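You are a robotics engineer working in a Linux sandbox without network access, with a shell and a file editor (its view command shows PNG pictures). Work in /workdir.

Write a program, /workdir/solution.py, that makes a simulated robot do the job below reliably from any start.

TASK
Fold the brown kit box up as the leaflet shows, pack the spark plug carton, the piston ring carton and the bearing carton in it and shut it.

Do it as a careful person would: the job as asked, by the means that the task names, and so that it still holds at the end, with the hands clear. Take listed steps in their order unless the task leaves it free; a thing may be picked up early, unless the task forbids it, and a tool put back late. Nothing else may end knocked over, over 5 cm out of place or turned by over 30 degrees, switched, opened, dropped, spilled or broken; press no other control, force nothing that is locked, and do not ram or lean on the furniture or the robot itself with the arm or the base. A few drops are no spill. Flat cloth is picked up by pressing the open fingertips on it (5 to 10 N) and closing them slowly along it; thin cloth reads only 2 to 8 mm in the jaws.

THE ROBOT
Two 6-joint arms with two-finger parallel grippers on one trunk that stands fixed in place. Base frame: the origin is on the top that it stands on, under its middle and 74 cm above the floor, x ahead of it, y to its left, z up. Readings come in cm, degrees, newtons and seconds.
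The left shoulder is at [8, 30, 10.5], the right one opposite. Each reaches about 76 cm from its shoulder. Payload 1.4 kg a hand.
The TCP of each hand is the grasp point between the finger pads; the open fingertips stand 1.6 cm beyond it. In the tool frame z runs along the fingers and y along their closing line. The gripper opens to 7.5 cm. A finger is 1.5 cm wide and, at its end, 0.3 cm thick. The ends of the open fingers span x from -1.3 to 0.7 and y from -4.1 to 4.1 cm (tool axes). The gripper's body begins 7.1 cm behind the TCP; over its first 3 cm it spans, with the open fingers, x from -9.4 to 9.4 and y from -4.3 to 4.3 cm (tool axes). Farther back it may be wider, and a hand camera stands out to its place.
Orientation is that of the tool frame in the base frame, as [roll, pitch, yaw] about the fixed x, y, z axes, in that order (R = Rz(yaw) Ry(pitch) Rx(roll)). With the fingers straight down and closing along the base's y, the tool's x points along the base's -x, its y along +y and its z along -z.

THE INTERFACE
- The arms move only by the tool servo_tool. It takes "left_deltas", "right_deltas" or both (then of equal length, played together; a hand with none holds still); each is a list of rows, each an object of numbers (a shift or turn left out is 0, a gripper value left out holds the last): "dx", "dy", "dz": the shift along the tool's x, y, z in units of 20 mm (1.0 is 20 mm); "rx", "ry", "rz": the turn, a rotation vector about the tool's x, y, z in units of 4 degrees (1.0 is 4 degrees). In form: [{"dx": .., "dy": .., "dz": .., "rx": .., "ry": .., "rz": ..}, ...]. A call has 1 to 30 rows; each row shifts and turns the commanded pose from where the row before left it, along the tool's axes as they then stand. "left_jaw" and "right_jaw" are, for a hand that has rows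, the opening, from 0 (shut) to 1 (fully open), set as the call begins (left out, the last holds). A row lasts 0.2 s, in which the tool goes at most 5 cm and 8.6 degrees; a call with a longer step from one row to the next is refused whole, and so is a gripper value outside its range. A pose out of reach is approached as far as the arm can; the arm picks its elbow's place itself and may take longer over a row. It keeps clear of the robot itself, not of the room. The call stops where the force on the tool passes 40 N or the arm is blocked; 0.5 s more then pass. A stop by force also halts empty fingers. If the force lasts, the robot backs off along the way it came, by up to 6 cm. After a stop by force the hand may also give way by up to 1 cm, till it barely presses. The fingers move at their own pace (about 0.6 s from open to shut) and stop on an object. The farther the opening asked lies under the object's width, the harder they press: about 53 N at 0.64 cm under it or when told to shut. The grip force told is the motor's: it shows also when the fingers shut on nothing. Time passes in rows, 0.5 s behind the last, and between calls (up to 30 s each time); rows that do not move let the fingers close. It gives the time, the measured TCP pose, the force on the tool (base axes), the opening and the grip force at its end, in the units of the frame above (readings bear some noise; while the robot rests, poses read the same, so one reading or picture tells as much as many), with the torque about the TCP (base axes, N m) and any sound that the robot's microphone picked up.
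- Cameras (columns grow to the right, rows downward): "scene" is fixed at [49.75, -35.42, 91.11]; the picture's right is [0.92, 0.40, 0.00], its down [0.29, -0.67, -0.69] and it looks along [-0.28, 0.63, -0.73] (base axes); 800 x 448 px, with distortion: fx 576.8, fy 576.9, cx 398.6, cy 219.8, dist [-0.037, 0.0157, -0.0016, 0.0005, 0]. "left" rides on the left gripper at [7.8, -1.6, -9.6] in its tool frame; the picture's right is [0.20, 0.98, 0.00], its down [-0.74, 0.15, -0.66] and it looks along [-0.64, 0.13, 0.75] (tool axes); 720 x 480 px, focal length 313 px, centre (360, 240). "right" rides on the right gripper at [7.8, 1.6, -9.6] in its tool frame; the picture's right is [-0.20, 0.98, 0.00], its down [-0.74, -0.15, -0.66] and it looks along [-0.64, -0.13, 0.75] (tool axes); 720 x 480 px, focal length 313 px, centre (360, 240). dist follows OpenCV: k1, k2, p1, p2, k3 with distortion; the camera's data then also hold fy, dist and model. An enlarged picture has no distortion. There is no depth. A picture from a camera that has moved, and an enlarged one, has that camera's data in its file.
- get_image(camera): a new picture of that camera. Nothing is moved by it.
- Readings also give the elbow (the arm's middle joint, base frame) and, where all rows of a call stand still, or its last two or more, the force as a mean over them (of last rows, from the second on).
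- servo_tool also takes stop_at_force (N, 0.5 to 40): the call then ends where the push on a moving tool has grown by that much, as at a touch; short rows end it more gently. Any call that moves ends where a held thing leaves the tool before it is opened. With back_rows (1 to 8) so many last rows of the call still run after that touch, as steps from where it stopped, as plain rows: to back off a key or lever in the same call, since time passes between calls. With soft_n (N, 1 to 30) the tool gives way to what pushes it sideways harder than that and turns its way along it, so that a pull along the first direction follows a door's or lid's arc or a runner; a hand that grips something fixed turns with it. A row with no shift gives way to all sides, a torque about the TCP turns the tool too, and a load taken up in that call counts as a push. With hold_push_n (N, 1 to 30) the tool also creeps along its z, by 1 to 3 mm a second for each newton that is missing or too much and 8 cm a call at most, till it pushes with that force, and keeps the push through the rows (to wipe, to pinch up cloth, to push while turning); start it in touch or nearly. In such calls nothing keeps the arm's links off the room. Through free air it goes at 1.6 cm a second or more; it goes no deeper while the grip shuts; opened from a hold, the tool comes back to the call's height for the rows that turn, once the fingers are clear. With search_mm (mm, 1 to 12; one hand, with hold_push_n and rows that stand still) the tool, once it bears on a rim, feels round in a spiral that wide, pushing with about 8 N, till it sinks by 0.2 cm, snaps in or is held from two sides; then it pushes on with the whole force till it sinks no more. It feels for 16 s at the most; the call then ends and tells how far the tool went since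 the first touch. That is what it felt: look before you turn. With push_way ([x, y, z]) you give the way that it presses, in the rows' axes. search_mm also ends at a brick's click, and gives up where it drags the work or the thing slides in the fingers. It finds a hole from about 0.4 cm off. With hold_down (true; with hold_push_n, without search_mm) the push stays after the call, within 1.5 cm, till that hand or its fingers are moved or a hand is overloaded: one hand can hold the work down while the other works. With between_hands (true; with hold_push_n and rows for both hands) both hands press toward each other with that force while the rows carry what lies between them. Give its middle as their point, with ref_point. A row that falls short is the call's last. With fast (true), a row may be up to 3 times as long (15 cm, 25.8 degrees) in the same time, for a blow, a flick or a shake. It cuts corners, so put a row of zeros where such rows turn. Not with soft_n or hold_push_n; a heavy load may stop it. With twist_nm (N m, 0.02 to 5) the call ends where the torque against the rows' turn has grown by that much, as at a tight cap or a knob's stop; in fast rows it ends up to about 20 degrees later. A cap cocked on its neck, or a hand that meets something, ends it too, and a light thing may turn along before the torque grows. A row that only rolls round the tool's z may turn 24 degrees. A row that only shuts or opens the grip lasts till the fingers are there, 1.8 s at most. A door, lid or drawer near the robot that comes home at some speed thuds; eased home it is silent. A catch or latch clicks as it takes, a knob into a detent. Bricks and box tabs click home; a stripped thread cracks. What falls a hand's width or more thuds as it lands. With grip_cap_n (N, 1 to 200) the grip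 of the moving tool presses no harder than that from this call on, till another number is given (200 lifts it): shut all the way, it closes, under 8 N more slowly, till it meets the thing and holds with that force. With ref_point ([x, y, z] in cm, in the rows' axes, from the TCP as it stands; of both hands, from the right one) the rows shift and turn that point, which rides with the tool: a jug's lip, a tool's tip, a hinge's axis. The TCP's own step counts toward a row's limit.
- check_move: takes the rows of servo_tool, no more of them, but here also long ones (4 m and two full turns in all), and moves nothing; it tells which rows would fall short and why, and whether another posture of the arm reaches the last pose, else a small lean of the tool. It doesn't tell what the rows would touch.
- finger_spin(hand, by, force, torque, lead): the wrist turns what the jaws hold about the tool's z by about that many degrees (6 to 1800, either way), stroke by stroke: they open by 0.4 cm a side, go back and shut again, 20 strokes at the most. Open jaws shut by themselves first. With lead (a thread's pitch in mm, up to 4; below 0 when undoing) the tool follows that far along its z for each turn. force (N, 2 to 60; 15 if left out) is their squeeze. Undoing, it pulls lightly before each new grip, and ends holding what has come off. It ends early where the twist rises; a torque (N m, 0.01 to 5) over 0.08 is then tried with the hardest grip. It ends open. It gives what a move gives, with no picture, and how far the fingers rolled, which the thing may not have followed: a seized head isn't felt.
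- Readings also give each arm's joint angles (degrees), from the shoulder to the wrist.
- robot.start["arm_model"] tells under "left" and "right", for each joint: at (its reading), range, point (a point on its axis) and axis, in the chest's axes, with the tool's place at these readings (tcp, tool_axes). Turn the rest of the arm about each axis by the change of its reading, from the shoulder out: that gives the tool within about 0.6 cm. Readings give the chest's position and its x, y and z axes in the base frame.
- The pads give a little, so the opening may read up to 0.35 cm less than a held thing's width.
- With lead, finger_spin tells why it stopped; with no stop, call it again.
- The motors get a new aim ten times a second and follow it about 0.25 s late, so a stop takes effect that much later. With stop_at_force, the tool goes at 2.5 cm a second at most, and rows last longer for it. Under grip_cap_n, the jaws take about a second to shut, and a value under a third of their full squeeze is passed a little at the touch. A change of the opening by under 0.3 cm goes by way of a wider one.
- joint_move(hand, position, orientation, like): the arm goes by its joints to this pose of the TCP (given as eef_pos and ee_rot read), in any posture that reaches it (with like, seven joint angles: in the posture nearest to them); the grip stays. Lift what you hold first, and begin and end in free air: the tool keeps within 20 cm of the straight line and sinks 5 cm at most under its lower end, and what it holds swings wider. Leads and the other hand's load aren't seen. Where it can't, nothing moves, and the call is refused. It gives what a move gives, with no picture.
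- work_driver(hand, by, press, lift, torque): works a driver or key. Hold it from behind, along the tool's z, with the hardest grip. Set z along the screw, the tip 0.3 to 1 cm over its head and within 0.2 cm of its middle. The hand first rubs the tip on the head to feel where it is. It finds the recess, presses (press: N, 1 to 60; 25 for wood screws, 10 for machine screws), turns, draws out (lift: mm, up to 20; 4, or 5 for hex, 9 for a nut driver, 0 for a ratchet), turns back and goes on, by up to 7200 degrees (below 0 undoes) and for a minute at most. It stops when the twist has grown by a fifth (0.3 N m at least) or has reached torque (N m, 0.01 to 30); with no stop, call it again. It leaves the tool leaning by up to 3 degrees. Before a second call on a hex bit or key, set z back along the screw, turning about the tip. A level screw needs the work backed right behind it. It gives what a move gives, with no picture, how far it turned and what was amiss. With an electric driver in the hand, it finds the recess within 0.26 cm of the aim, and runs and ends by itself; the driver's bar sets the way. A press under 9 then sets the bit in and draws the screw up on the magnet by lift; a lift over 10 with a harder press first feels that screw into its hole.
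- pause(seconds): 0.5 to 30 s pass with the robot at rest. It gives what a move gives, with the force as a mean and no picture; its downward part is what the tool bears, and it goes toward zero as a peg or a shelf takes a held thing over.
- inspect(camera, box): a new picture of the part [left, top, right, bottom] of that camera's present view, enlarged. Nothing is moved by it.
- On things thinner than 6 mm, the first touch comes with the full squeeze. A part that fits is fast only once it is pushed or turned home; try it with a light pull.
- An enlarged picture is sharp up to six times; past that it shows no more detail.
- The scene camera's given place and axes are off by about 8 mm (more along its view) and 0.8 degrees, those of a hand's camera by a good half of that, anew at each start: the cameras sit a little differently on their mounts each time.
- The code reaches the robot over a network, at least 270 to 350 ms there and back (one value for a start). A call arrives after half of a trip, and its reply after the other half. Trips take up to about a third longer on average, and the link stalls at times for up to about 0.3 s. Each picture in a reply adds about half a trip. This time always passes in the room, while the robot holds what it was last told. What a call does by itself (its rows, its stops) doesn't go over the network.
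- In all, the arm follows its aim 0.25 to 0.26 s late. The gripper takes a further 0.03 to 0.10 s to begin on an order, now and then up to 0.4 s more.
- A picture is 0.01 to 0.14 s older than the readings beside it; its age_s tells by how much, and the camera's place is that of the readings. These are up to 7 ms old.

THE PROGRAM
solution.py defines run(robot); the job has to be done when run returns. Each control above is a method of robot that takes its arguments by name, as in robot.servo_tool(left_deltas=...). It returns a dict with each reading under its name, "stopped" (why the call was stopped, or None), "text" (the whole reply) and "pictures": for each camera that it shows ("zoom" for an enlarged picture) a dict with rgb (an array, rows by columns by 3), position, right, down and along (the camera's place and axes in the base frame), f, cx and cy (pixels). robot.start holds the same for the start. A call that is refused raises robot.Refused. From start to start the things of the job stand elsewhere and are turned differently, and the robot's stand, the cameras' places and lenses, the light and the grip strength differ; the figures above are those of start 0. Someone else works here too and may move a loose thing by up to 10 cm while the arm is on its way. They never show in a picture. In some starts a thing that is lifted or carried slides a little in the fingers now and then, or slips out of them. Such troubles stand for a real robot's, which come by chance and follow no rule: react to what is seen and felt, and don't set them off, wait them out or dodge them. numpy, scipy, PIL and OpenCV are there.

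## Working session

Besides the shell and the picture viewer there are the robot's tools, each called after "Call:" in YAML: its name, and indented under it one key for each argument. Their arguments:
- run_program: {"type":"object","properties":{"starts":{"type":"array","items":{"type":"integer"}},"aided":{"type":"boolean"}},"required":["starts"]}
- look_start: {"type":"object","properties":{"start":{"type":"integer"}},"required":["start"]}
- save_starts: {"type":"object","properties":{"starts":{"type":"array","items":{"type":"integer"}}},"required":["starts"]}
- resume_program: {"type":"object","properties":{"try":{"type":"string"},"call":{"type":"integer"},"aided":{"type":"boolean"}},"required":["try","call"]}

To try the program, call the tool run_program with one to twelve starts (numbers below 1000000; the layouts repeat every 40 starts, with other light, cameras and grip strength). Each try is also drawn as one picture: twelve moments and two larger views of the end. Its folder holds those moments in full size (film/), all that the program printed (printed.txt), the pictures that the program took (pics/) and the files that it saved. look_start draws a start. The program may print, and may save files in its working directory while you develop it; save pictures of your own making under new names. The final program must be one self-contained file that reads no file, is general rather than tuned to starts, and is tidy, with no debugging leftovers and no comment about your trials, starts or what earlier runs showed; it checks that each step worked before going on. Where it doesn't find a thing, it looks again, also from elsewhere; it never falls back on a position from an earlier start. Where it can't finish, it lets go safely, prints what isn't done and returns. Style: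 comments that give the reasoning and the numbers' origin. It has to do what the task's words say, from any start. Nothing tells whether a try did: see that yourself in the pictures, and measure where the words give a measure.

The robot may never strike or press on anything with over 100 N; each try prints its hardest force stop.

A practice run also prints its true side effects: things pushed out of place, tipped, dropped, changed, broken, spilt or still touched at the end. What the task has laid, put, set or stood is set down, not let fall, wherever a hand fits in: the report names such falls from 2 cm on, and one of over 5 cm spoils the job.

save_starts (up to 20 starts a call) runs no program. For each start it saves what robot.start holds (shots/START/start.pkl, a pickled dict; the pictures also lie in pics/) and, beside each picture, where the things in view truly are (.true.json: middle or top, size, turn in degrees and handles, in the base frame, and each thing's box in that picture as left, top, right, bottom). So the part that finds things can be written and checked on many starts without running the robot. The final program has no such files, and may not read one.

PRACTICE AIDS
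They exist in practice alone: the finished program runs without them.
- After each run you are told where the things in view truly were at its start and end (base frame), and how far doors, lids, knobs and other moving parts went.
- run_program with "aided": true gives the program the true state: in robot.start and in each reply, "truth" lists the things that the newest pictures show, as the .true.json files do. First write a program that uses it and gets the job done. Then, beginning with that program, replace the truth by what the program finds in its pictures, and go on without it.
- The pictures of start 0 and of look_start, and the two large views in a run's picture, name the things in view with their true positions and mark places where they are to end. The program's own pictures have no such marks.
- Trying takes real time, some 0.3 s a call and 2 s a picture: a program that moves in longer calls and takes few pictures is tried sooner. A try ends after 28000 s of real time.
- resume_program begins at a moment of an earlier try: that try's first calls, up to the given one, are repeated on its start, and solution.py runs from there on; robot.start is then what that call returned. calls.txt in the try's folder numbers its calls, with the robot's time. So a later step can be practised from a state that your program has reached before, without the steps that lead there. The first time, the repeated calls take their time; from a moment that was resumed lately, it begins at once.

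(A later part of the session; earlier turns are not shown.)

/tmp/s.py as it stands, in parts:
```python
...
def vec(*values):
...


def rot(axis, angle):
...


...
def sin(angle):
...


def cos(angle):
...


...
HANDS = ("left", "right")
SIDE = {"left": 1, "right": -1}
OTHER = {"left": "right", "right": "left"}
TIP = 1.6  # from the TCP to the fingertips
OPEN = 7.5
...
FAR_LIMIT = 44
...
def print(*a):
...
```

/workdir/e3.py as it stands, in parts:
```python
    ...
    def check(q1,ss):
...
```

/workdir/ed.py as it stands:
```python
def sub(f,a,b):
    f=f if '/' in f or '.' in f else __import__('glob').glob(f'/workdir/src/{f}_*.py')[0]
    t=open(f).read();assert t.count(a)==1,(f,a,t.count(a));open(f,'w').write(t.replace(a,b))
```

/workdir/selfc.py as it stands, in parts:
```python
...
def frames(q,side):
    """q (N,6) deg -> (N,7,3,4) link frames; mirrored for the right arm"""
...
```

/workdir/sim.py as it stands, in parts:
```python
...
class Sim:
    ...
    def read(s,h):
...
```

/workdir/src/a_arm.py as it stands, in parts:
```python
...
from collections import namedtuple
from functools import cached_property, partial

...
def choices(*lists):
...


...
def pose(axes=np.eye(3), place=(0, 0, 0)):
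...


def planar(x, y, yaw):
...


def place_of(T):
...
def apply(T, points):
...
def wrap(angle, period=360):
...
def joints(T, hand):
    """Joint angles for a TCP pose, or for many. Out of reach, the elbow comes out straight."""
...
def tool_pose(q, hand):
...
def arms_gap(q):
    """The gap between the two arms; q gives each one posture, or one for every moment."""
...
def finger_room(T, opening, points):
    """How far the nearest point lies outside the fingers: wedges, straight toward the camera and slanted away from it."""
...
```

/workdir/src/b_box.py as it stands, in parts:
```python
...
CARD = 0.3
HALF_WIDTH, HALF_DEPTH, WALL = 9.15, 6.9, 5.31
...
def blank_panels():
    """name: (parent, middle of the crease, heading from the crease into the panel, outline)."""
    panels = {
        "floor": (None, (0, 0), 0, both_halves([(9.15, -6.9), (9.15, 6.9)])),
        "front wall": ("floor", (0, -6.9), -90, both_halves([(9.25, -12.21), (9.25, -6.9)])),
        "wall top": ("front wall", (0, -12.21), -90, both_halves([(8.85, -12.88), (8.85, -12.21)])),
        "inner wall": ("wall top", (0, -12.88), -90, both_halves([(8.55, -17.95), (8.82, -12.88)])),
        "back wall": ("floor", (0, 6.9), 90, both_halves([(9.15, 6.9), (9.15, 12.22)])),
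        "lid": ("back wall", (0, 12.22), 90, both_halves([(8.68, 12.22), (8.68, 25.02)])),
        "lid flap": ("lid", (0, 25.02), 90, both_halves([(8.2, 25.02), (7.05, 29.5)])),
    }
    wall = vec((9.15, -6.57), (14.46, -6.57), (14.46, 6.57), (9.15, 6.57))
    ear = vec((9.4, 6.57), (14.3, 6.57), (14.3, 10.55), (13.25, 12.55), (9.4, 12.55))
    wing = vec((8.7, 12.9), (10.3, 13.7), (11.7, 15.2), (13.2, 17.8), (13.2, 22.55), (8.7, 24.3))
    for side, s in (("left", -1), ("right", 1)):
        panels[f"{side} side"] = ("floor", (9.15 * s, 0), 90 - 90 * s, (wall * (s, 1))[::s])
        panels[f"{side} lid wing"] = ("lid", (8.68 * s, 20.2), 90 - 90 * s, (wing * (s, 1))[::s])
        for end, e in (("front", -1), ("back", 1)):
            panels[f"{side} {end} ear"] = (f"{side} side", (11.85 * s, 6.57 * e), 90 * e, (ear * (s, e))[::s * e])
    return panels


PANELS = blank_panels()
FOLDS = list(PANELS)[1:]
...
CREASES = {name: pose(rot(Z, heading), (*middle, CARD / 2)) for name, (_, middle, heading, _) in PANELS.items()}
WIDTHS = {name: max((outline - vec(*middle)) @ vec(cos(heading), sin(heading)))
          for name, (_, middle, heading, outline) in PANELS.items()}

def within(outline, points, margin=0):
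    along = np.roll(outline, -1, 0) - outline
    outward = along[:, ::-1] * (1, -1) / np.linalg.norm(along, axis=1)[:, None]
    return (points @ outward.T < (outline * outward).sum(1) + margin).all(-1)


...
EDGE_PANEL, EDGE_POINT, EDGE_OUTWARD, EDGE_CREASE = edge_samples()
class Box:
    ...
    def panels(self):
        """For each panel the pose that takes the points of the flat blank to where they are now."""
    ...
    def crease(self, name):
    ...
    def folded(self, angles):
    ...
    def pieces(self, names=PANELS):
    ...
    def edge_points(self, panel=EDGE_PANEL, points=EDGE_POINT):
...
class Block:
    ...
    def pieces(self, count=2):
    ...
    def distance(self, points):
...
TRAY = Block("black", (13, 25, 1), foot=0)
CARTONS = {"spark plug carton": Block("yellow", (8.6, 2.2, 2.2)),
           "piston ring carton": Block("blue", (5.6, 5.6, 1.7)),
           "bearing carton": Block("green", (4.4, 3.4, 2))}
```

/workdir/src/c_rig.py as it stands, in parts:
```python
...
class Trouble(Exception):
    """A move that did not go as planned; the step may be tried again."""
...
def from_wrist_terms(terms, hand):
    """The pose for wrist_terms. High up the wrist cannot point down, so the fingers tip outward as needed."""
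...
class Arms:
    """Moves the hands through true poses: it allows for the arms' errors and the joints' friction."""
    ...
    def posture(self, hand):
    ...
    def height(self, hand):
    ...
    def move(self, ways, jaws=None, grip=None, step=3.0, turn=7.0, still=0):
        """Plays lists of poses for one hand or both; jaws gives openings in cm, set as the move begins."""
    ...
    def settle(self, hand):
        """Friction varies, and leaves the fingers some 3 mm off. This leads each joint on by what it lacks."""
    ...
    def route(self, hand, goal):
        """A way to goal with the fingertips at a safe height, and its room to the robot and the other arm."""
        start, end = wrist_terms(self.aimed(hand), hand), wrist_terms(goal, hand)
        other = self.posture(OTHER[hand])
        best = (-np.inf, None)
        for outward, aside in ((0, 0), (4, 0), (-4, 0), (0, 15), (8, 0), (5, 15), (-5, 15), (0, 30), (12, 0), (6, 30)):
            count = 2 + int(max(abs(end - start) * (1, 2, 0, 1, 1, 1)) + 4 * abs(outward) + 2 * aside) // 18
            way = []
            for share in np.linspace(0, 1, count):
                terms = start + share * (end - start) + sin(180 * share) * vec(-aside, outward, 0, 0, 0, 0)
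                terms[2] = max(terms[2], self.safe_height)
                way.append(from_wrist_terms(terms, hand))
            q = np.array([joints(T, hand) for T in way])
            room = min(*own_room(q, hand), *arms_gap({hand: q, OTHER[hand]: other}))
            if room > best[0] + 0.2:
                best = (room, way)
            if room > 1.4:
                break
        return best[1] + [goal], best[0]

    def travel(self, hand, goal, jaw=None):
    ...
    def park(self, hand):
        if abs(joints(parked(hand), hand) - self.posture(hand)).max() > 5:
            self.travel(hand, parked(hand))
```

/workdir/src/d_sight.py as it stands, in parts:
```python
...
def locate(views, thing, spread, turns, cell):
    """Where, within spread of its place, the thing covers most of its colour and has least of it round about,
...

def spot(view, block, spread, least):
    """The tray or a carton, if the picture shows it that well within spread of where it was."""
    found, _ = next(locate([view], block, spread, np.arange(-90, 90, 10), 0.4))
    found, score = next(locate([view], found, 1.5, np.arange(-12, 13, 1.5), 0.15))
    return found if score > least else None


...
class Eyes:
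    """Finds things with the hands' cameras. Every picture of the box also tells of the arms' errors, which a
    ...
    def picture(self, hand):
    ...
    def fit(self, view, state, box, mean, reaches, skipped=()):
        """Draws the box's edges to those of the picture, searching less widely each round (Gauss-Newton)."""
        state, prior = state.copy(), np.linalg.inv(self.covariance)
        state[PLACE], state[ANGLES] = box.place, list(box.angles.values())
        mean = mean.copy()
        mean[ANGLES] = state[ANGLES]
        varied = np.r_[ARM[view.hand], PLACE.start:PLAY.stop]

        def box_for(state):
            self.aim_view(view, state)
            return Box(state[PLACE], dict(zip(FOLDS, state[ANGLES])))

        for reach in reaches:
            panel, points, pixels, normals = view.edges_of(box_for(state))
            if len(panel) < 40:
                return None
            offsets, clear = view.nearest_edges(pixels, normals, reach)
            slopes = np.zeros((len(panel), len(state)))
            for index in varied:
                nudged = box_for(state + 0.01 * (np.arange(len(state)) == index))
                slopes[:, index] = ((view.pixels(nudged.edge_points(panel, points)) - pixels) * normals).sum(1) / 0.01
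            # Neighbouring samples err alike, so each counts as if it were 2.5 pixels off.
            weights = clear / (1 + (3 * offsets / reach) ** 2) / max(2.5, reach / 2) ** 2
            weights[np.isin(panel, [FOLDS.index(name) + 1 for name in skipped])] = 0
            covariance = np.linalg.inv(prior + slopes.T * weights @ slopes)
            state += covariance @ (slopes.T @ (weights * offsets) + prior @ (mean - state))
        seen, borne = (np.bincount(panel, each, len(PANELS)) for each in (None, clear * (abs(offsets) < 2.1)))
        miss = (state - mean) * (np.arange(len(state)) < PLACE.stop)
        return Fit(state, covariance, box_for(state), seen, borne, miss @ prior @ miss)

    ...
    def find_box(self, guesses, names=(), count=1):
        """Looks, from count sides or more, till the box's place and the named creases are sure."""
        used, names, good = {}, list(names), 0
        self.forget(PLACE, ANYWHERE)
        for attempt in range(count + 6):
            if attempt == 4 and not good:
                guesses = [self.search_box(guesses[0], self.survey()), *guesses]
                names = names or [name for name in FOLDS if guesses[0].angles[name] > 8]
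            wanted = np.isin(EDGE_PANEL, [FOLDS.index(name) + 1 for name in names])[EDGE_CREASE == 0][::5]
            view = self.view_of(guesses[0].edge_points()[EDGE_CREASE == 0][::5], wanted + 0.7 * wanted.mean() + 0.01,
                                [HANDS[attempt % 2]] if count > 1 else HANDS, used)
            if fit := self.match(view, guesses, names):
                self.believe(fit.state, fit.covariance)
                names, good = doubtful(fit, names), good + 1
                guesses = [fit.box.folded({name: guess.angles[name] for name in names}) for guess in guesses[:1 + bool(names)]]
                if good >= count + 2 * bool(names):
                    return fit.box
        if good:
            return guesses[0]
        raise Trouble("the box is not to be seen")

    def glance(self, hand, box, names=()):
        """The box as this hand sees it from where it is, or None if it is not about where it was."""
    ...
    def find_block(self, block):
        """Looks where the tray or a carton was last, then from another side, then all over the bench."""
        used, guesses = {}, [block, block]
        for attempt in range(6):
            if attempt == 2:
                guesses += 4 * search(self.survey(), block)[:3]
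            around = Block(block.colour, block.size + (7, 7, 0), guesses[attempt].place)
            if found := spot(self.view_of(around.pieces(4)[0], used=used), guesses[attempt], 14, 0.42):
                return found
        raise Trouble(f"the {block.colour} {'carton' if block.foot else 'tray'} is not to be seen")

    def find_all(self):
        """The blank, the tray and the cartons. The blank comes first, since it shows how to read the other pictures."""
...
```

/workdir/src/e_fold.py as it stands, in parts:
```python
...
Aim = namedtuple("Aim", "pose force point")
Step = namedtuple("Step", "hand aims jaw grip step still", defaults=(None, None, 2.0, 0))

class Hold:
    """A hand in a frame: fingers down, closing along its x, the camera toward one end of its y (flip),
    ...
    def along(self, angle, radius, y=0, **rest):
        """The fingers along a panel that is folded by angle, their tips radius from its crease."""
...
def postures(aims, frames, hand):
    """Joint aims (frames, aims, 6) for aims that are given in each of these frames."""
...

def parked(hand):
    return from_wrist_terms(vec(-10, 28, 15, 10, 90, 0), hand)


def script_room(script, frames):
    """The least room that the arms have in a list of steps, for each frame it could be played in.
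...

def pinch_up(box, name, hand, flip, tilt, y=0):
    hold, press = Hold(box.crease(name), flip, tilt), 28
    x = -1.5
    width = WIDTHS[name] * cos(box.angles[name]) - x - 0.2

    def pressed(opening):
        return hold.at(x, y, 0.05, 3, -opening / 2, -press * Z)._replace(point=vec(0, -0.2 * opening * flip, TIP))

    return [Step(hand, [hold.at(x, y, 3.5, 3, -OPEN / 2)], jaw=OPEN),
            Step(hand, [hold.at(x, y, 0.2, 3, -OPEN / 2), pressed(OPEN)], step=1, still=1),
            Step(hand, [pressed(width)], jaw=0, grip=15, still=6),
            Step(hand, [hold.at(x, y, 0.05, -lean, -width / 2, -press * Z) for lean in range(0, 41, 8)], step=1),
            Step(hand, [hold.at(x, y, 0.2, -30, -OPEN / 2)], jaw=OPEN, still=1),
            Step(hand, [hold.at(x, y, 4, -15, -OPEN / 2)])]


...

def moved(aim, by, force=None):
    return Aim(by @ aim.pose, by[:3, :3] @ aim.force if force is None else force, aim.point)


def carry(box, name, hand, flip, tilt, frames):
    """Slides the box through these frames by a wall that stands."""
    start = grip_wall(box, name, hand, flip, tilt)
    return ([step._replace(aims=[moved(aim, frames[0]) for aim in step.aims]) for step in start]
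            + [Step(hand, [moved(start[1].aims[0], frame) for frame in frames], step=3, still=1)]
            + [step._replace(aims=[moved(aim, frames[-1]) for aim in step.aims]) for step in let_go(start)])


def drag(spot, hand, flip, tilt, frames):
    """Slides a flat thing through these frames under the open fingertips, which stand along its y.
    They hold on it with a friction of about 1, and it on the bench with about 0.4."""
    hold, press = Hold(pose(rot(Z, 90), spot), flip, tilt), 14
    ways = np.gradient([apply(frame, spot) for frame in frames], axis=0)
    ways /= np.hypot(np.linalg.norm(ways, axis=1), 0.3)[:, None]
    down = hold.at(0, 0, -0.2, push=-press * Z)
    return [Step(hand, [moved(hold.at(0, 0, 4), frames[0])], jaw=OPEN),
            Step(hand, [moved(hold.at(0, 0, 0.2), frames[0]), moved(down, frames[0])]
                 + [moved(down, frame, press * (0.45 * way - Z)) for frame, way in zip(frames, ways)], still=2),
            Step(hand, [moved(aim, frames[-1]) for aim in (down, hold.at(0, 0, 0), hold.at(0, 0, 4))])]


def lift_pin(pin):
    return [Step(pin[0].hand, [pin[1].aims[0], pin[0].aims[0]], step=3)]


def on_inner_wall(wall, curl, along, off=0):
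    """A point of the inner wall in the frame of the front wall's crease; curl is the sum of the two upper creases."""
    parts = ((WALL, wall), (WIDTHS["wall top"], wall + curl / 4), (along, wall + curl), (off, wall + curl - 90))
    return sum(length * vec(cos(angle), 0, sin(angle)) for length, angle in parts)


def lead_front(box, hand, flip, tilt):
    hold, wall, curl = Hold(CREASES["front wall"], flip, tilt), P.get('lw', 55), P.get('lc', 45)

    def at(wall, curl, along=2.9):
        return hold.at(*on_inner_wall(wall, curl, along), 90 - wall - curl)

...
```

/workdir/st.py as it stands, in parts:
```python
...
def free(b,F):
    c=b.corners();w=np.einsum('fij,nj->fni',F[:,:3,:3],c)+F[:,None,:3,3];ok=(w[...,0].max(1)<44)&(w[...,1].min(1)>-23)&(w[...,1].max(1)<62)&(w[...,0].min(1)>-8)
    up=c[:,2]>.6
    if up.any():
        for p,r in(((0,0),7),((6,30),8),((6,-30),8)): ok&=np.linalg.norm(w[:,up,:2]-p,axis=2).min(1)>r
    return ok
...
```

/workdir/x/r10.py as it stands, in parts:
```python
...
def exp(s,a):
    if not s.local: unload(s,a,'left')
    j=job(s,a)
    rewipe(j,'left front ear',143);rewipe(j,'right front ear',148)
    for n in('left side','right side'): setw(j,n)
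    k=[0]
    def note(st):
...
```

```bash
cd /workdir && python3 - <<'E'
from ed import sub
t=open('src/e_fold.py').read()
head=t[:t.index('def pinch_up')].replace('''def parked(hand):
    return from_wrist_terms(vec(-10, 28, 15, 10, 90, 0), hand)


''','').replace('"hand aims jaw grip step still", defaults=(None, None, 2.0, 0))','"hand aims jaw grip step still exact", defaults=(None, None, 2.0, 0, False))')
body='''def moved(aim, by, force=None):
    return Aim(by @ aim.pose, by[:3, :3] @ aim.force if force is None else force, aim.point)


def chain(*parts):
    """Where a run of panels ends in a crease's frame; each is given by its length and its angle to the bench."""
    return sum(length * vec(cos(angle), 0, sin(angle)) for length, angle in parts)


def pinch_up(box, hand, flip, tilt, y, name):
    hold, press = Hold(box.crease(name), flip, tilt), 28
    x = -1.5
    width = WIDTHS[name] * cos(box.angles[name]) - x - 0.2

    def pressed(opening):
        return hold.at(x, y, 0.05, 3, -opening / 2, -press * Z)._replace(point=vec(0, -0.2 * opening * flip, TIP))

    return [Step(hand, [hold.at(x, y, 3.5, 3, -OPEN / 2)], jaw=OPEN),
            Step(hand, [hold.at(x, y, 0.2, 3, -OPEN / 2), pressed(OPEN)], step=1, still=1),
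            Step(hand, [pressed(width)], jaw=0, grip=15, still=6),
            Step(hand, [hold.at(x, y, 0.05, -lean, -width / 2, -press * Z) for lean in range(0, 41, 8)], step=1),
            Step(hand, [hold.at(x, y, 0.2, -30, -OPEN / 2)], jaw=OPEN, still=1),
            Step(hand, [hold.at(x, y, 4, -15, -OPEN / 2)])]


def scoop(box, hand, flip, tilt, y, name):
    hold, opening, lean = Hold(CREASES[name], flip, tilt), 3.0, 36
    edge, _, high = apply(np.linalg.inv(CREASES[name]) @ box.panels[name] @ CREASES[name], WIDTHS[name] * X)
    depth = min(2.8, high / cos(lean))
    x, z = edge - depth * sin(lean) - 0.5, high - depth * cos(lean) - 0.1
    return [Step(hand, [hold.at(edge + 1.2, y, max(4, high + 1), lean, opening / 2)], jaw=opening),
            Step(hand, [hold.at(edge + 1.2, y, z, lean, opening / 2), hold.at(x, y, z, lean, opening / 2)], step=1.5),
            Step(hand, [hold.at(x - 0.5, y, z + 0.5, lean)], jaw=0, grip=35, step=0.4, still=3)]


def grip_wall(box, hand, flip, tilt, y, name):
    hold, angle = Hold(box.crease(name), flip, tilt), box.angles[name]
    return [Step(hand, [hold.along(angle, WIDTHS[name] + 2.5, y)], jaw=3.5),
            Step(hand, [hold.along(angle + 3, 2.3, y)]),
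            Step(hand, [], jaw=0, grip=45, still=3)]


def crease_over(box, hand, flip, tilt, y, name, top):
    hold, angle, width = Hold(box.crease(name), flip, tilt), box.angles[name], WIDTHS[name]
    taking, rest = (scoop if angle < 45 else grip_wall)(box, hand, flip, tilt, y, name), 0.68 * top - 17
    return taking + [
        Step(hand, [hold.along(a, 2.3, y, push=vec(1, 0, min(0, 80 - a) / 12))
                    for a in np.linspace(max(54, angle), top, 10)], still=24),
        Step(hand, [hold.along(a, 2.5, y) for a in np.linspace(top, rest + 20, 5)]),
        Step(hand, [hold.along(rest + 8, 3, y)], jaw=4, still=1),
        Step(hand, [hold.along(rest + 2, width + 2.5, y)])]


def set_upright(box, hand, flip, tilt, y, name):
    hold, angle = Hold(box.crease(name), flip, tilt), 94
    return grip_wall(box, hand, flip, tilt, y, name) + [
        Step(hand, [hold.along(angle, 2.3, y, push=-3 * Z)], still=2),
        Step(hand, [hold.along(angle, 2.3, y)], jaw=3.5, still=1),
        Step(hand, [hold.along(angle, 8, y)])]


def pin(hand, flip, tilt, y):
    """Three steps: over the box's middle line, down on it with 21 N, and up again."""
    hold = Hold(np.eye(4), flip, tilt)
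    return [Step(hand, [hold.at(0, y, 8)], jaw=0.5, step=3),
            Step(hand, [hold.at(0, y, 0.4), hold.at(0, y, 0.1, push=-21 * Z)], step=1.5),
            Step(hand, [hold.at(0, y, 0.4), hold.at(0, y, 8)], step=3)]


def wipe_ear(box, hand, flip, name, top):
    s, e = np.sign(PANELS[name][1])
    side = box.angles[PANELS[name][0]]
    hold, radius, opening = Hold(np.eye(4), e, -42 * e), 4.2, 4.5

    def at(angle, z=1.5, force=0):
        x = HALF_WIDTH - radius * sin(angle) + (0.3 + 3 * cos(side)) * max(cos(angle), 0)
        z += radius * cos(side) * max(sin(angle), 0)
        return hold.at(s * x, e * (HALF_DEPTH + radius * cos(angle)), z, s * np.interp(angle, (50, 100), (8, 0)),
                       s * opening / 2, force * vec(-s * cos(angle), -e * sin(angle), 0))

    start = min(box.angles[name], 60) - 24
    *down, up = pin(OTHER[hand], flip, 20 * e, 14 if e < 0 else -9.5)
    return down + [
        Step(hand, [at(start, 7.5)], jaw=opening),
        Step(hand, [at(start)] + [at(a, force=1 + a / 80) for a in np.linspace(start + 20, top, 10)], step=1.5, still=16),
        Step(hand, [at(110), at(80), at(65), at(65, 7.5)]), up]


def crease_front(box, hand, flip, tilt, y, pin_flip):
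    hold = Hold(CREASES["front wall"], flip, tilt)
    over, down, up = pin(OTHER[hand], pin_flip, -35, 3)
    aside = [moved(over.aims[0], planar(0, back, 0)) for back in (3, 13)]

    def leading(wall, curl, force=0):
        place = chain((WALL, wall), (WIDTHS["wall top"], wall + curl / 4), (2.9, wall + curl)) + y * Y
        return hold.at(*place, 90 - wall - curl, push=force * vec(-1, 0, -0.3))

    def turning(wall, angle, force=0):
        return hold.at(*chain((WALL + 0.05, wall)) + y * Y, 90 - angle, push=-force * Z)

    return [over, down, *scoop(box, hand, flip, tilt, y, "inner wall"),
            Step(hand, [leading(*angles, 5) for angles in np.linspace((5, 50), (75, 25), 7)], still=12),
            Step(hand, [leading(56, 25, 3), leading(38, 25)]),
            Step(hand, [], jaw=3.5, still=1),
            Step(hand, [turning(39, 49)], step=1, exact=True),
            Step(hand, [], jaw=0, grip=200, still=3),
            up._replace(aims=up.aims[:1] + aside),
            Step(hand, [turning(*each) for each in np.linspace((35, 61, 2), (8, 138, 8.6), 7)], still=18),
            Step(hand, [turning(15, 95)]),
            up._replace(aims=aside[:1]), down,
            Step(hand, [turning(50, 115)], still=4),
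            Step(hand, [turning(30, 100)]),
            Step(hand, [], jaw=3, still=1),
            Step(hand, [hold.at(2.5, y, 9.5, -15)]),
            *roll_front(box, hand, flip, tilt, y, pin_flip)[2:]]


def roll_front(box, hand, flip, tilt, y, pin_flip):
    hold, push = Hold(CREASES["front wall"], flip, tilt), 7
    *down, up = pin(OTHER[hand], pin_flip, -35, 3)

    def at(lean, opening, radius=3.6, wall=90, push=push, weight=2):
        return hold.at(*chain((radius, wall), (0.2, wall - 90)), lean, opening / 2, chain((push, wall + 90), (weight, -90)))

    def before(x, z, lean=56):
        return hold.at(x, 0, z, lean, OPEN / 2)

    return down + [
        Step(hand, [before(9, 9, 20), before(11, 5)], jaw=OPEN),
        Step(hand, [before(8, 1.5), before(5, 0.6), before(3.4, 0.6)]),
        Step(hand, [at(56, OPEN, wall=wall, push=push * wall / 90) for wall in range(30, 91, 15)], step=1.5),
        Step(hand, [at(38, 5)], jaw=5, grip=40, step=1),
        Step(hand, [at(20, 3.4)], jaw=3.4, step=1),
        Step(hand, [at(5, 3.4, 3.1, weight=3), at(0, 3.4, 1, weight=6)], step=1),
        Step(hand, [at(0, 1, 1, push=push / 2, weight=0)], jaw=0, grip=200, step=1, still=3),
        Step(hand, [hold.at(-0.3, 0, 2.6)], jaw=3, still=2),
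        Step(hand, [hold.at(-0.3, 0, 8.5)]), up]


LID = WIDTHS["lid"]
RAISED = {"back wall": 90, "lid": 58}


def behind_lid(flip, tilt, wall, lid, along=9.5, off=0.3, force=2, inward=0):
    angle = wall + lid
    return Hold(CREASES["back wall"], flip, tilt).at(
        *chain((WALL, wall), (along, angle), (off, angle - 90)), np.clip(195 - angle, 42, 62),
        push=chain((force, angle + 90), (inward, 180)))


def before_flap(y, z, force=0):
    return Hold(np.eye(4), -1, 45).at(0, y - 0.95, z - 0.74, push=force * Y)


def flap_edge(box):
    return apply(box.panels["lid flap"], (0, 29.5, 0))[1:]


def raise_lid(box, hand, flip, tilt, front_flip, front_tilt):
    hold, other, at = Hold(CREASES["back wall"], flip, tilt), OTHER[hand], partial(behind_lid, flip, tilt)
    wall, lid, flap = (box.angles[name] for name in ("back wall", "lid", "lid flap"))

    def on_front(y, z, push=(0, 0, 0)):
        return Hold(pose(rot(Z, 90)), front_flip, front_tilt).at(y, 0, z, -60, push=push)

    def under_flap(wall, force=0):
        bend = wall * 13 / 12
        return hold.at(*chain((WALL, wall), (LID, bend), (1.4, bend + flap), (0.3, bend + flap - 90)),
                       min(62, 48 + wall / 2), push=chain((force, wall + 90), (-2.5 * force, wall)))

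    steps = []
    if wall + lid < 125:
        steps += [Step(other, [on_front(-5.2, 9)], jaw=0),
                  Step(other, [on_front(-5.2, 6), on_front(-5.2, 5.7, (2, 0, -14))], step=1.5, still=1)]
    release = [Step(other, [on_front(-5.2, 6.2), on_front(-11, 7.5)])] if steps else []
    if wall < 15:
        steps += [Step(hand, [hold.at(23, 0, 7, 48), moved(under_flap(wall), planar(0, 2.5, 0))], jaw=0),
                  Step(hand, [under_flap(wall)] + [under_flap(angle, 1.4) for angle in np.linspace(wall, 80, 8)], still=8),
                  Step(hand, [under_flap(45, 0.7), under_flap(24, 0.3), at(18, 0, 15.5, 0, 0)])]
        wall = 15
    start, (y, z) = at(wall, lid, 11, 2.8, 0), flap_edge(box.folded(RAISED))
    return steps + [
        Step(hand, [moved(start, planar(0, 5, 0)), start], jaw=0),
        Step(hand, [at(*each) for each in np.linspace((wall, lid, 11), (90, min(lid + 9, 60), 9.5), 5)]
             + [at(91, angle) for angle in (20, 32, 42) if angle > lid + 9]),
        *release,
        Step(hand, [at(90, 60)], step=1, still=1),
        Step(other, [before_flap(y - 4, z - 1)], jaw=4)]


def tuck_flap(box, hand):
    y, z = flap_edge(box) - (0, 1)
    return [Step(hand, [before_flap(y - 4, z), before_flap(y - 1.2, z)], exact=True),
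            Step(hand, [before_flap(y, z), before_flap(y / 2 - 2.4, z / 4 + 5.25, 2.5), before_flap(-4.6, 7, 4)], step=1)]


def press_home(hand, flip, tilt):
    at = partial(behind_lid, flip, tilt)
    return [Step(hand, [at(85, 80, force=7, inward=2)], step=1),
            Step(OTHER[hand], [before_flap(-9, 7.5)]),
            Step(hand, [at(90, 92, force=8)], step=1, still=14),
            Step(hand, [at(90, 90, off=1, force=0), at(90, 90, off=8, force=0)])]


def shut_lid(box, hand, flip, tilt, *front):
    return raise_lid(box, hand, flip, tilt, *front) + tuck_flap(box.folded(RAISED), OTHER[hand]) + press_home(hand, flip, tilt)


def carry(box, hand, flip, tilt, name, frames):
    """Slides the box through these frames by a wall that stands, against about 2 N of friction."""
    over, onto, grip = grip_wall(box, hand, flip, tilt, 0, name)
    held = onto.aims[0]
    return [over._replace(aims=[moved(over.aims[0], frames[0])]), Step(hand, [moved(held, frames[0])]), grip,
            Step(hand, [moved(held, frame, 1.5 * way) for frame, way in zip(frames, headings(held, frames))], step=3, still=1),
            Step(hand, [moved(held, frames[-1])], jaw=3, still=1),
            Step(hand, [moved(over.aims[0], frames[-1])])]


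def headings(aim, frames):
    ways = np.gradient([(frame @ aim.pose)[:3, 3] for frame in frames], axis=0)
    return ways / np.hypot(np.linalg.norm(ways, axis=1), 0.3)[:, None]


def drag(hand, flip, tilt, spot, frames):
    """Slides a flat thing through these frames under the open fingertips, which stand along its y.
    They hold on it with a friction of about 1, and it on the bench with about 0.4."""
    hold, press = Hold(pose(rot(Z, 90), spot), flip, tilt), 14
    down = hold.at(0, 0, -0.2, push=-press * Z)
    return [Step(hand, [moved(hold.at(0, 0, 4), frames[0])], jaw=OPEN),
            Step(hand, [moved(hold.at(0, 0, 0.2), frames[0]), moved(down, frames[0])]
                 + [moved(down, frame, press * (0.45 * way - Z)) for frame, way in zip(frames, headings(down, frames))], still=2),
            Step(hand, [moved(aim, frames[-1]) for aim in (down, hold.at(0, 0, 0), hold.at(0, 0, 4))])]


def shove(hand, tilt, frames):
    """Pushes the shut box along by its front wall; two fingertips wide apart keep it from turning."""
    hold = Hold(np.eye(4), -1, tilt)
    aims = [hold.at(0, -11, 8), hold.at(0, -11, 2), hold.at(0, -8.1, 2)]
    return [Step(hand, [moved(aim, frames[0]) for aim in aims], jaw=OPEN),
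            Step(hand, [moved(aims[2], frame) for frame in frames] + [moved(aim, frames[-1]) for aim in aims[::-1]], step=1.5)]


def take(hand, hold, opening):
    """The fingertips go to 3 mm over the tray's floor."""
    return [Step(hand, [hold.at(0, 0, 6.5)], jaw=OPEN, exact=True),
            Step(hand, [hold.at(0, 0, 3.2)], jaw=opening, exact=True),
            Step(hand, [hold.at(0, 0, 0.7)], step=1.2, exact=True),
            Step(hand, [], jaw=0, grip=25, still=5),
            Step(hand, [hold.at(0, 0, 7.5)], step=1.5)]


def lay(hand, hold, opening):
    """The carton is eased down till the soft arm leans on it a little; only then do the jaws open."""
    return [Step(hand, [hold.at(0, 0, 7.5), hold.at(0, 0, 3.4)], exact=True),
            Step(hand, [hold.at(0, 0, 0.35)], step=0.8, still=1),
            Step(hand, [], jaw=opening, still=2),
            Step(hand, [hold.at(0, 0, 7.5)], step=1.5)]
'''
open('src/e_fold.py','w').write(head+body)
sub('c','return best[1] + [goal], best[0]','return best[1], best[0]')
sub('c','"""A way to goal with the fingertips at a safe height, and','"""A way to goal, or to over it, with the fingertips at a safe height, and')
sub('c','''        if abs(joints(parked(hand), hand) - self.posture(hand)).max() > 5:
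            self.travel(hand, parked(hand))
''','''        if abs(joints(parked(hand), hand) - self.posture(hand)).max() > 5:
            self.travel(hand, parked(hand))

    def back_off(self):
        """Opens the jaws a little and draws each low hand out along its fingers, or else straight up."""
        for hand in HANDS:
            T, opening = self.pose(hand), max(3, self.opening(hand) + 1)
            for way in (Z - 4 * T[:3, 2], 5 * Z) if self.height(hand) < self.safe_height else ():
                goal = pose(place=way) @ T
                with suppress(Trouble):
                    self.move({hand: [goal]}, {hand: opening}, step=0.8)
                    break
''')
sub('a','from functools','from contextlib import suppress\nfrom functools')
sub('d','''            weights[np.isin(panel, [FOLDS.index(name) + 1 for name in skipped])] = 0
''','''            weights[swung_by(skipped)[panel]] = 0
''')
sub('d','''            wanted = np.isin(EDGE_PANEL, [FOLDS.index(name) + 1 for name in names])[EDGE_CREASE == 0][::5]
''','''            wanted = swung_by(names)[EDGE_PANEL[EDGE_CREASE == 0][::5]]
''')
sub('b','''def within(''','''def swung_by(names):
    """For each panel, whether it moves when one of these creases is folded."""
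    swung = {None: False}
    for name, (parent, *_) in PANELS.items():
        swung[name] = name in names or swung[parent]
    return np.array([swung[name] for name in PANELS])


def within(''')
sub('d','''def spot(view, block, spread, least):''','''def spot(view, block, spread, least=0.42):''')
sub('d','''    found, _ = next(locate([view], block, spread, np.arange(-90, 90, 10), 0.4))
''','''    turn = min(10 * spread, 90)
    found, _ = next(locate([view], block, spread, np.arange(-turn, turn + 1, 10), 0.4))
''')
sub('d','guesses[attempt], 14, 0.42)','guesses[attempt], 14)')
E
cat > src/f_job.py <<'E'


# ---------------------------------------------------------------- the job

FLIPS = (1, -1)
ORIGIN = (0, 0, 0)
# The pole and the arms' feet; only flat card passes under them.
POSTS = vec((0, 0), *choices([5], (-36, -30, -24, 24, 30, 36)))
# Where each carton goes on the box's floor, and the heading along which the jaws close there. All keep
# 1 cm or more from one another and from where the lid's wings and flap come down.
BERTHS = {"spark plug carton": (0, 3.6, 90), "piston ring carton": (-3.4, -1.4, 0), "bearing carton": (3.5, -1.1, 0)}


def frames_of(places):
    x, y, yaw = np.transpose(places)
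    return np.array([[cos(yaw), -sin(yaw), 0 * x, x], [sin(yaw), cos(yaw), 0 * x, y],
                     [0 * x, 0 * x, 1 + 0 * x, 0 * x], [0 * x, 0 * x, 0 * x, 1 + 0 * x]]).transpose(2, 0, 1)


def is_near(place, goal, distance, turn):
    return np.hypot(*(goal - place)[:2]) < distance and abs(wrap(goal[2] - place[2])) < turn


def holds(tilts, spots):
    """The ways to put a hand to a thing, the plainest first."""
    return [(hand, flip, tilt, spot) for tilt, spot, hand, flip in choices(tilts, spots, HANDS, FLIPS)]


def roomiest(script, ways, frame=np.eye(4)):
    """The first way to play a script that has ample room, else the one with the most; and that room."""
    best = (ways[0], -np.inf)
    for way in ways:
        if (room := script_room(script(*way), [frame])[0]) > best[1]:
            best = (way, room)
        if room > 2.5:
            break
    return best


def slide_way(thing, goal, turn, nearest):
    """Places that lead a thing to goal, drawn in where it would reach off the bench or to an x under nearest."""
    shift = (goal - thing.place)[:2]
    way = thing.place + np.linspace(0, 1, 3 + int(np.hypot(*shift) / 4 + abs(turn) / 10))[:, None] * (*shift, turn)
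    reach = frames_of(way)[:, 0, :3] @ np.vstack(thing.at(ORIGIN).pieces()).T
    way[1:-1, 0] = np.clip(way[:, 0], nearest - reach.min(1), FAR_LIMIT - 0.1 - reach.max(1))[1:-1]
    return way


def plan_slide(script, ways, places):
    """The steps for as many of these places as one hold lasts, and the last of them."""
    for count in range(len(places), 1, -1):
        sliding = partial(script, frames=frames_of(places[:count]))
        way, room = roomiest(sliding, ways)
        if room > 1.5:
            break
    return sliding(*way), places[count - 1]


class Job:
    def __init__(self, arms, eyes):
        self.arms, self.eyes = arms, eyes
        self.box = self.tray = self.tray_home = self.cartons = self.front_hand = None
        self.wary = True

    # ------------------------------------------------------------ looking and acting

    def look(self, *outcomes, place=None):
        """Finds the box after a step that should have left it at place, or with one of these sets of angles."""
        guesses = [self.box.folded(angles) for angles in outcomes] if place is None else [self.box.at(place)]
        guesses.append(self.box)
        self.keep_above(guesses)
        self.box = self.eyes.find_box(guesses, outcomes[0] if outcomes else ())
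        self.keep_above([self.box])

    def keep_above(self, boxes):
        self.arms.safe_height = max(9, *(box.edge_points()[:, 2].max() + 2.5 for box in boxes))

    def check_unmoved(self, hand):
        """Someone may have moved the box while the hand was on its way. After an alarm it is looked for
        with care, so the next check is left out."""
        self.wary = not self.wary or self.eyes.glance(hand, self.box) is not None
        if not self.wary:
            raise Trouble("the box is no longer where it was")

    def play(self, steps, frame=np.eye(4), away=HANDS, check=None):
        """Plays steps in a frame; the hands that are away travel there first. Tells whether all went through."""
        arms, away, first = self.arms, set(away), steps[0].hand
        aims = [postures(step.aims, [frame], step.hand)[0] if step.aims else [] for step in steps]
        try:
            if away:
                own = np.vstack([q for step, q in zip(steps, aims) if step.hand == first and step.aims])
                gap = arms_gap({first: own, OTHER[first]: arms.posture(OTHER[first])}).min()
                if gap < 5 or arms.route(first, tool_pose(own[0], first))[1] < 1:
                    arms.park(OTHER[first])
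            for step, q in zip(steps, aims):
                hand, poses = step.hand, [tool_pose(each, step.hand) for each in q]
                if hand in away:
                    away.remove(hand)
                    arms.travel(hand, poses[0], step.jaw)
                    if check and hand == first:
                        check(hand)
                arms.move({hand: poses}, {} if step.jaw is None else {hand: step.jaw}, step.grip, step.step, still=step.still)
                if step.exact:
                    arms.settle(hand)
        except Trouble as trouble:
            print("Backing off:", trouble)
            arms.back_off()
            return False
        return True

    def work(self, script, ways, *outcomes, **given):
        """Plays a script at the box in the best of these ways, and looks at what came of it."""
        script = partial(script, **given)
        way = self.make_room(script, ways, outcomes[0])
        self.play(script(self.box.at(ORIGIN), *way), self.box.frame, check=self.check_unmoved)
        self.look(*outcomes)

    # ------------------------------------------------------------ making room

    def clear_at(self, box, places, margin):
        """Whether the box would lie clear of the robot and the leaflet at each place, and by margin of the tray."""
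        outline = box.at(ORIGIN).edge_points()[::6]
        points = np.einsum("fij,nj->fni", frames_of(places)[:, :3], np.insert(outline, 3, 1, 1))
        at_post = (np.linalg.norm(points[:, :, None, :2] - POSTS, axis=3).min(2) < 7) & (outline[:, 2] > 0.7)
        return ~((self.tray.distance(points) < margin) | at_post | (points[..., 0] > FAR_LIMIT)).any(1)

    def way_to(self, goal):
        """The better of the two ways round to goal, after the count of its places that are not clear."""
        turn = wrap(goal[2] - self.box.place[2])
        turns = [turn] + [turn - np.copysign(360, turn)] * int(abs(turn) > 120)
        ways = [slide_way(self.box, goal, turn, -8) for turn in turns]
        return min(((np.sum(~self.clear_at(self.box, way, 1)[2:]), way) for way in ways), key=lambda pair: pair[0])

    def move_box(self, goal):
        for attempt in range(8):
            if attempt and is_near(self.box.place, goal, 3, 7):
                return
            box, places = self.box.at(ORIGIN), self.way_to(goal)[1]
            if walls := [name for name in ("left side", "right side") if box.angles[name] > 60]:
                steps, end = plan_slide(partial(carry, box), holds((0, 20, -20), walls), places)
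            else:
                # On a small panel the bench rubs close under the fingers, so they can turn the blank too.
                spots = [(x * s, y, CARD) for x, y, panel in ((11.8, 7.2, "side"), (11.8, -7.2, "side"), (10.4, 19.3, "lid wing"))
                         for s, side in ((-1, "left"), (1, "right")) if box.angles[f"{side} {panel}"] < 10]
                steps, end = plan_slide(drag, holds((0, 20, -20), spots), places)
            self.play(steps, check=self.check_unmoved)
            self.look(place=end)

    def move_tray(self, goal):
        for attempt in range(6):
            if is_near(self.tray.place, goal, 2, 8):
                return
            tray = self.tray
            cartons = np.vstack([carton.pieces(7)[0] for carton in self.cartons.values()])
            ways = holds((0, 20, -20), choices((0, 4.6, -4.6), (0, -5, 5), [0.4]))
            rooms = [finger_room(drag(*way, [tray.frame] * 2)[1].aims[0].pose, OPEN, cartons) for way in ways]
            ways = [way for way, room in zip(ways, rooms) if room >= min(1, np.median(rooms))]
            steps, end = plan_slide(drag, ways, slide_way(tray, goal, wrap(goal[2] - tray.place[2]), 12))
            self.play(steps, check=self.check_tray)
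            self.tray = self.eyes.find_block(tray.at(end))
            for name, carton in self.cartons.items():
                if tray.distance(carton.frame[:3, 3]) < 0:
                    self.cartons[name] = carton.at(place_of(self.tray.frame @ np.linalg.inv(tray.frame) @ carton.frame))
        if not is_near(self.tray.place, goal, 4, 20):
            raise Trouble("the tray does not go where it should")

    def check_tray(self, hand):
        found = spot(self.eyes.picture(hand), self.tray, 12)
        if found and not is_near(found.place, self.tray.place, 3, 15):
            raise Trouble("the tray is no longer where it was")

    def make_room(self, script, ways, outcome):
        """The best way to play a script, after moving the box to where the arms have room for it."""
        facing = 90 + 90 * SIDE[self.front_hand]
        places = vec(*choices(range(16, 33, 2), range(-21, 22, 3), range(facing - 60, facing + 61, 10)))
        rooms = None
        for attempt in range(5):
            box = self.box.at(ORIGIN)
            way, room = roomiest(partial(script, box), ways, self.box.frame)
            if room > (0.7 if attempt else 1.5) and self.clear_at(box, [self.box.place], 1.5 if attempt else 3.5)[0]:
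                return way
            if rooms is None:
                places = places[self.clear_at(box, places, 4.5) & self.clear_at(box.folded(outcome), places, 4.5)]
                rooms = np.zeros(len(places))
                for each in ways:
                    short = rooms < 3.5
                    rooms[short] = np.maximum(rooms[short], script_room(script(box, *each), frames_of(places[short])))
            change = places - self.box.place
            worth = np.minimum(rooms, 3.5) - np.hypot(*change.T[:2]) / 40 - abs(wrap(change[:, 2])) / 120
            self.move_box(min(places[np.argsort(-worth)[:6]], key=lambda place: self.way_to(place)[0]))
        raise Trouble("there is no room for the arms")

    # ------------------------------------------------------------ the steps

    def clear_bench(self):
        """The hands can work together only in the middle, so the tray is slid aside for the while,
        crosswise before one arm. That arm gets the box's front, which is the shorter end."""
        self.box, self.tray, self.cartons = self.eyes.find_all()
        self.front_hand = "left" if self.tray.place[1] > self.box.place[1] else "right"
        side, yaw = SIDE[self.front_hand], self.tray.place[2]
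        if min(self.tray.pieces()[0][:, 1] * side) < 23:
            self.tray_home = self.tray.place
            self.move_tray(vec(29.5, 31 * side, yaw + wrap(90 - yaw, 180)))
            self.look()
        self.move_box(vec(24, 0, 90 + 90 * side))
        self.box = self.eyes.find_box([self.box], count=8)

    def lift_edge(self, name):
        for attempt in range(5):
            if self.box.angles[name] + (name == "inner wall") * self.box.angles["wall top"] > 13:
                return
            self.work(pinch_up, holds((0, -10, 10), (0,) if "wing" in name else (0, -3, 3)), {name: 24}, name=name)
        raise Trouble(f"the {name} does not come off the bench")

    def fold_panel(self, name, top, rest):
        ears = {ear: -18 for ear in FOLDS if PANELS[ear][0] == name}
        for attempt in range(4):
            self.lift_edge(name)
            self.work(crease_over, holds((0, -20, 20), (0,) if "wing" in name else (0, -3, 3)), {name: rest, **ears},
                      name=name, top=top)
            if self.box.angles[name] > rest - 5 - 2 * attempt - (rest < 80) * 10:
                return
        raise Trouble(f"the {name} does not stay up")

    def stand_side(self, name, least):
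        for attempt in range(2):
            if self.box.angles[name] < least - 3 * attempt:
                self.work(set_upright, holds((0, 20, -20, 35, -35), [0]), {name: 90}, name=name)

    def raise_sides(self):
        # The inner wall's edge can be pinched up only while there is nothing in the hand's way.
        self.lift_edge("inner wall")
        for side in ("left side", "right side"):
            self.fold_panel(side, 155, 89)

    def fold_ear(self, name, top):
        side = PANELS[name][0]
        for attempt in range(4):
            self.stand_side(side, 80)
            self.work(wipe_ear, choices(HANDS, FLIPS), {side: 82, name: 92}, name=name, top=top)
            if self.box.angles[name] > 87 - 3 * attempt:
                return
            top += 3 * (self.box.angles[name] > 70)
        raise Trouble(f"the {name} does not stay in")

    def fold_ears(self):
        for (end, top), side in choices((("back", 146), ("front", 144)), HANDS):
            self.fold_ear(f"{side} {end} ear", top)

    def lock_front(self):
        hand, side = self.front_hand, SIDE[self.front_hand]
        ways = [(hand, side, -tilt * side, y * side, flip) for tilt, y, flip in choices((10, 0, 20), (2, 0), FLIPS)]
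        names = ("front wall", "wall top", "inner wall")
        outcomes = [dict(zip(names, angles)) for angles in ((90, 83, 97), (52, 63, 30), (45, 8, 20))]
        for attempt in range(5):
            for name in ("left side", "right side"):
                self.stand_side(name, 88)
            creased = self.box.angles["wall top"] + self.box.angles["inner wall"] > 55
            if not creased:
                self.lift_edge("inner wall")
            self.arms.heard = ""
            self.work(roll_front if creased else crease_front, ways, *outcomes)
            if "click" in self.arms.heard and self.box.angles["front wall"] > 80:
                self.box = self.box.folded(outcomes[0])
                return
        raise Trouble("the inner wall's tabs do not click into their slots")

    def plan_transfer(self, name):
        """A hand, its holds at the carton and at the berth, and the carton's width between the jaws."""
        carton, berth = self.cartons[name], self.box.frame @ planar(*BERTHS[name])
        edges = self.box.edge_points()
        around = np.vstack([edges[edges[:, 2] > 1]] + [self.cartons[other].pieces(7)[0] for other in BERTHS if other != name])
        plans = []
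        for hand, flip, tilt, axis, turn in choices(HANDS, FLIPS, (0, 15, -15, 30, -30), (0, 1), (0, 180)):
            width = carton.size[axis]
            ends = [Hold(carton.frame @ planar(0, 0, 90 * axis), flip, tilt), Hold(berth @ planar(0, 0, turn), flip, tilt)]
            if width < OPEN - 1.5:
                room = script_room(take(hand, ends[0], OPEN) + lay(hand, ends[1], OPEN), [np.eye(4)])[0]
                fingers = [min(1, finger_room(hold.at(0, 0, 0.5).pose, width + wider, around)) for hold, wider in zip(ends, (2, 1))]
                plans.append((min(room, 1.5) + min(room, 4) / 8 + sum(fingers) - abs(tilt) / 100, hand, *ends, width))
        return max(plans, key=lambda plan: plan[0])[1:]

    def transfer(self, name):
        """Takes a carton to its berth. Tells whether it was still in the jaws when they laid it down."""
        arms, carton = self.arms, self.cartons[name]
        hand, source, berth, width = self.plan_transfer(name)
        # From just above it the camera sees the carton best, and whether it is still there.
        found = self.play(take(hand, source, OPEN)[:1]) and spot(self.eyes.picture(hand), carton, 2, 0.5)
        if not found:
            return False
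        source.frame = found.frame @ np.linalg.inv(carton.frame) @ source.frame
        if not self.play(take(hand, source, width + 2.2)[1:], away=()) or arms.opening(hand) < 1.2:
            return False
        opening = arms.opening(hand) + 1.1
        self.play([Step(hand, [berth.at(0, 0, arms.safe_height)])])
        self.wary = not self.wary or self.eyes.glance(hand, self.box) is not None
        if arms.opening(hand) < 1.2:
            return False
        if not self.wary:
            self.play(lay(hand, source, opening))
            return False
        self.cartons[name] = found.at(place_of(berth.frame @ np.linalg.inv(source.frame) @ found.frame))
        steps = lay(hand, berth, opening)
        held = self.play(steps[:2], away=()) and arms.opening(hand) > 1.2
        return self.play(steps[2:], away=()) and held

    def is_packed(self, carton):
        """The wings come down 8.4 cm from the middle, the flap 5.6 cm before it, and the back ears stand 6.4 behind."""
        x, y, _ = apply(np.linalg.inv(self.box.frame), carton.pieces()[0]).T
        return max(abs(x)) < 7.8 and min(y) > -5.1 and max(y) < 5.8

    def pack(self, name):
        laid = False
        for attempt in range(9):
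            self.cartons[name] = self.eyes.find_block(self.cartons[name])
            if laid and self.is_packed(self.cartons[name]):
                return
            self.look()
            laid = self.transfer(name)
        if not self.is_packed(self.eyes.find_block(self.cartons[name])):
            raise Trouble("it does not come to lie in the box")

    def fold_lid_edges(self):
        self.look()
        for side in HANDS:
            self.fold_panel(f"{side} lid wing", 158, 93)
        self.fold_panel("lid flap", 112, 62)

    def shut(self):
        front, names = self.front_hand, ("back wall", "lid", "lid flap")
        ways = [(OTHER[front], flip, tilt, front_flip, front_tilt)
                for tilt, front_tilt, flip, front_flip in choices((0, 20, -20), (0, 20, -20), FLIPS, FLIPS)]
        for attempt in range(5):
            way = self.make_room(shut_lid, ways, {})
            if self.play(raise_lid(self.box.at(ORIGIN), *way), self.box.frame, check=self.check_unmoved):
                box = self.box.folded(RAISED)
                box = self.eyes.glance(front, box, names) or box
                self.play(tuck_flap(box.at(ORIGIN), front) + press_home(*way[:3]), box.frame, away=())
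            self.look(*(dict(zip(names, angles)) for angles in ((89, 92, 88), (85, 64, 70), (40, 35, 70))))
            if self.box.angles["back wall"] + self.box.angles["lid"] > 174:
                return
        raise Trouble("the lid does not stay shut")

    def return_tray(self):
        if self.tray_home is None:
            return
        self.tray = self.eyes.find_block(self.tray)
        way = [self.tray.at(place) for place in slide_way(self.tray, self.tray_home, wrap((self.tray_home - self.tray.place)[2]), 12)]
        for attempt in range(4):
            places = self.box.place - np.arange(0, 50, 2)[:, None] * Y * SIDE[self.front_hand]
            gaps = vec(*(min(tray.distance(self.box.at(place).edge_points()).min() for tray in way) for place in places))
            if gaps[0] > 3:
                break
            steps, end = plan_slide(shove, choices(HANDS, (25, 10, 40)), places[:np.argmax(gaps > 5) + 1])
            self.play(steps, check=self.check_unmoved)
            self.look(place=end)
        self.move_tray(self.tray_home)

    def steps(self):
        return [("find the things and make room", self.clear_bench),
                ("raise the sides", self.raise_sides),
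                ("fold the ears in", self.fold_ears),
                ("roll the front wall over and lock it", self.lock_front),
                *((f"pack the {name}", partial(self.pack, name)) for name in BERTHS),
                ("fold the lid's wings and flap", self.fold_lid_edges),
                ("shut the lid", self.shut),
                ("put the tray back", self.return_tray)]
E
cat > src/g_run.py <<'E'


def run(robot):
    arms = Arms(robot)
    steps = Job(arms, Eyes(arms)).steps()
    try:
        while steps:
            steps[0][1]()
            del steps[0]
    except (Trouble, robot.Refused) as trouble:
        print(f"Stopped: {trouble}. Not done: {'; '.join(name for name, _ in steps)}.")
        arms.back_off()
    for hand in HANDS:
        with suppress(Trouble, robot.Refused):
            arms.park(hand)
E
```

```text
(no output)
```

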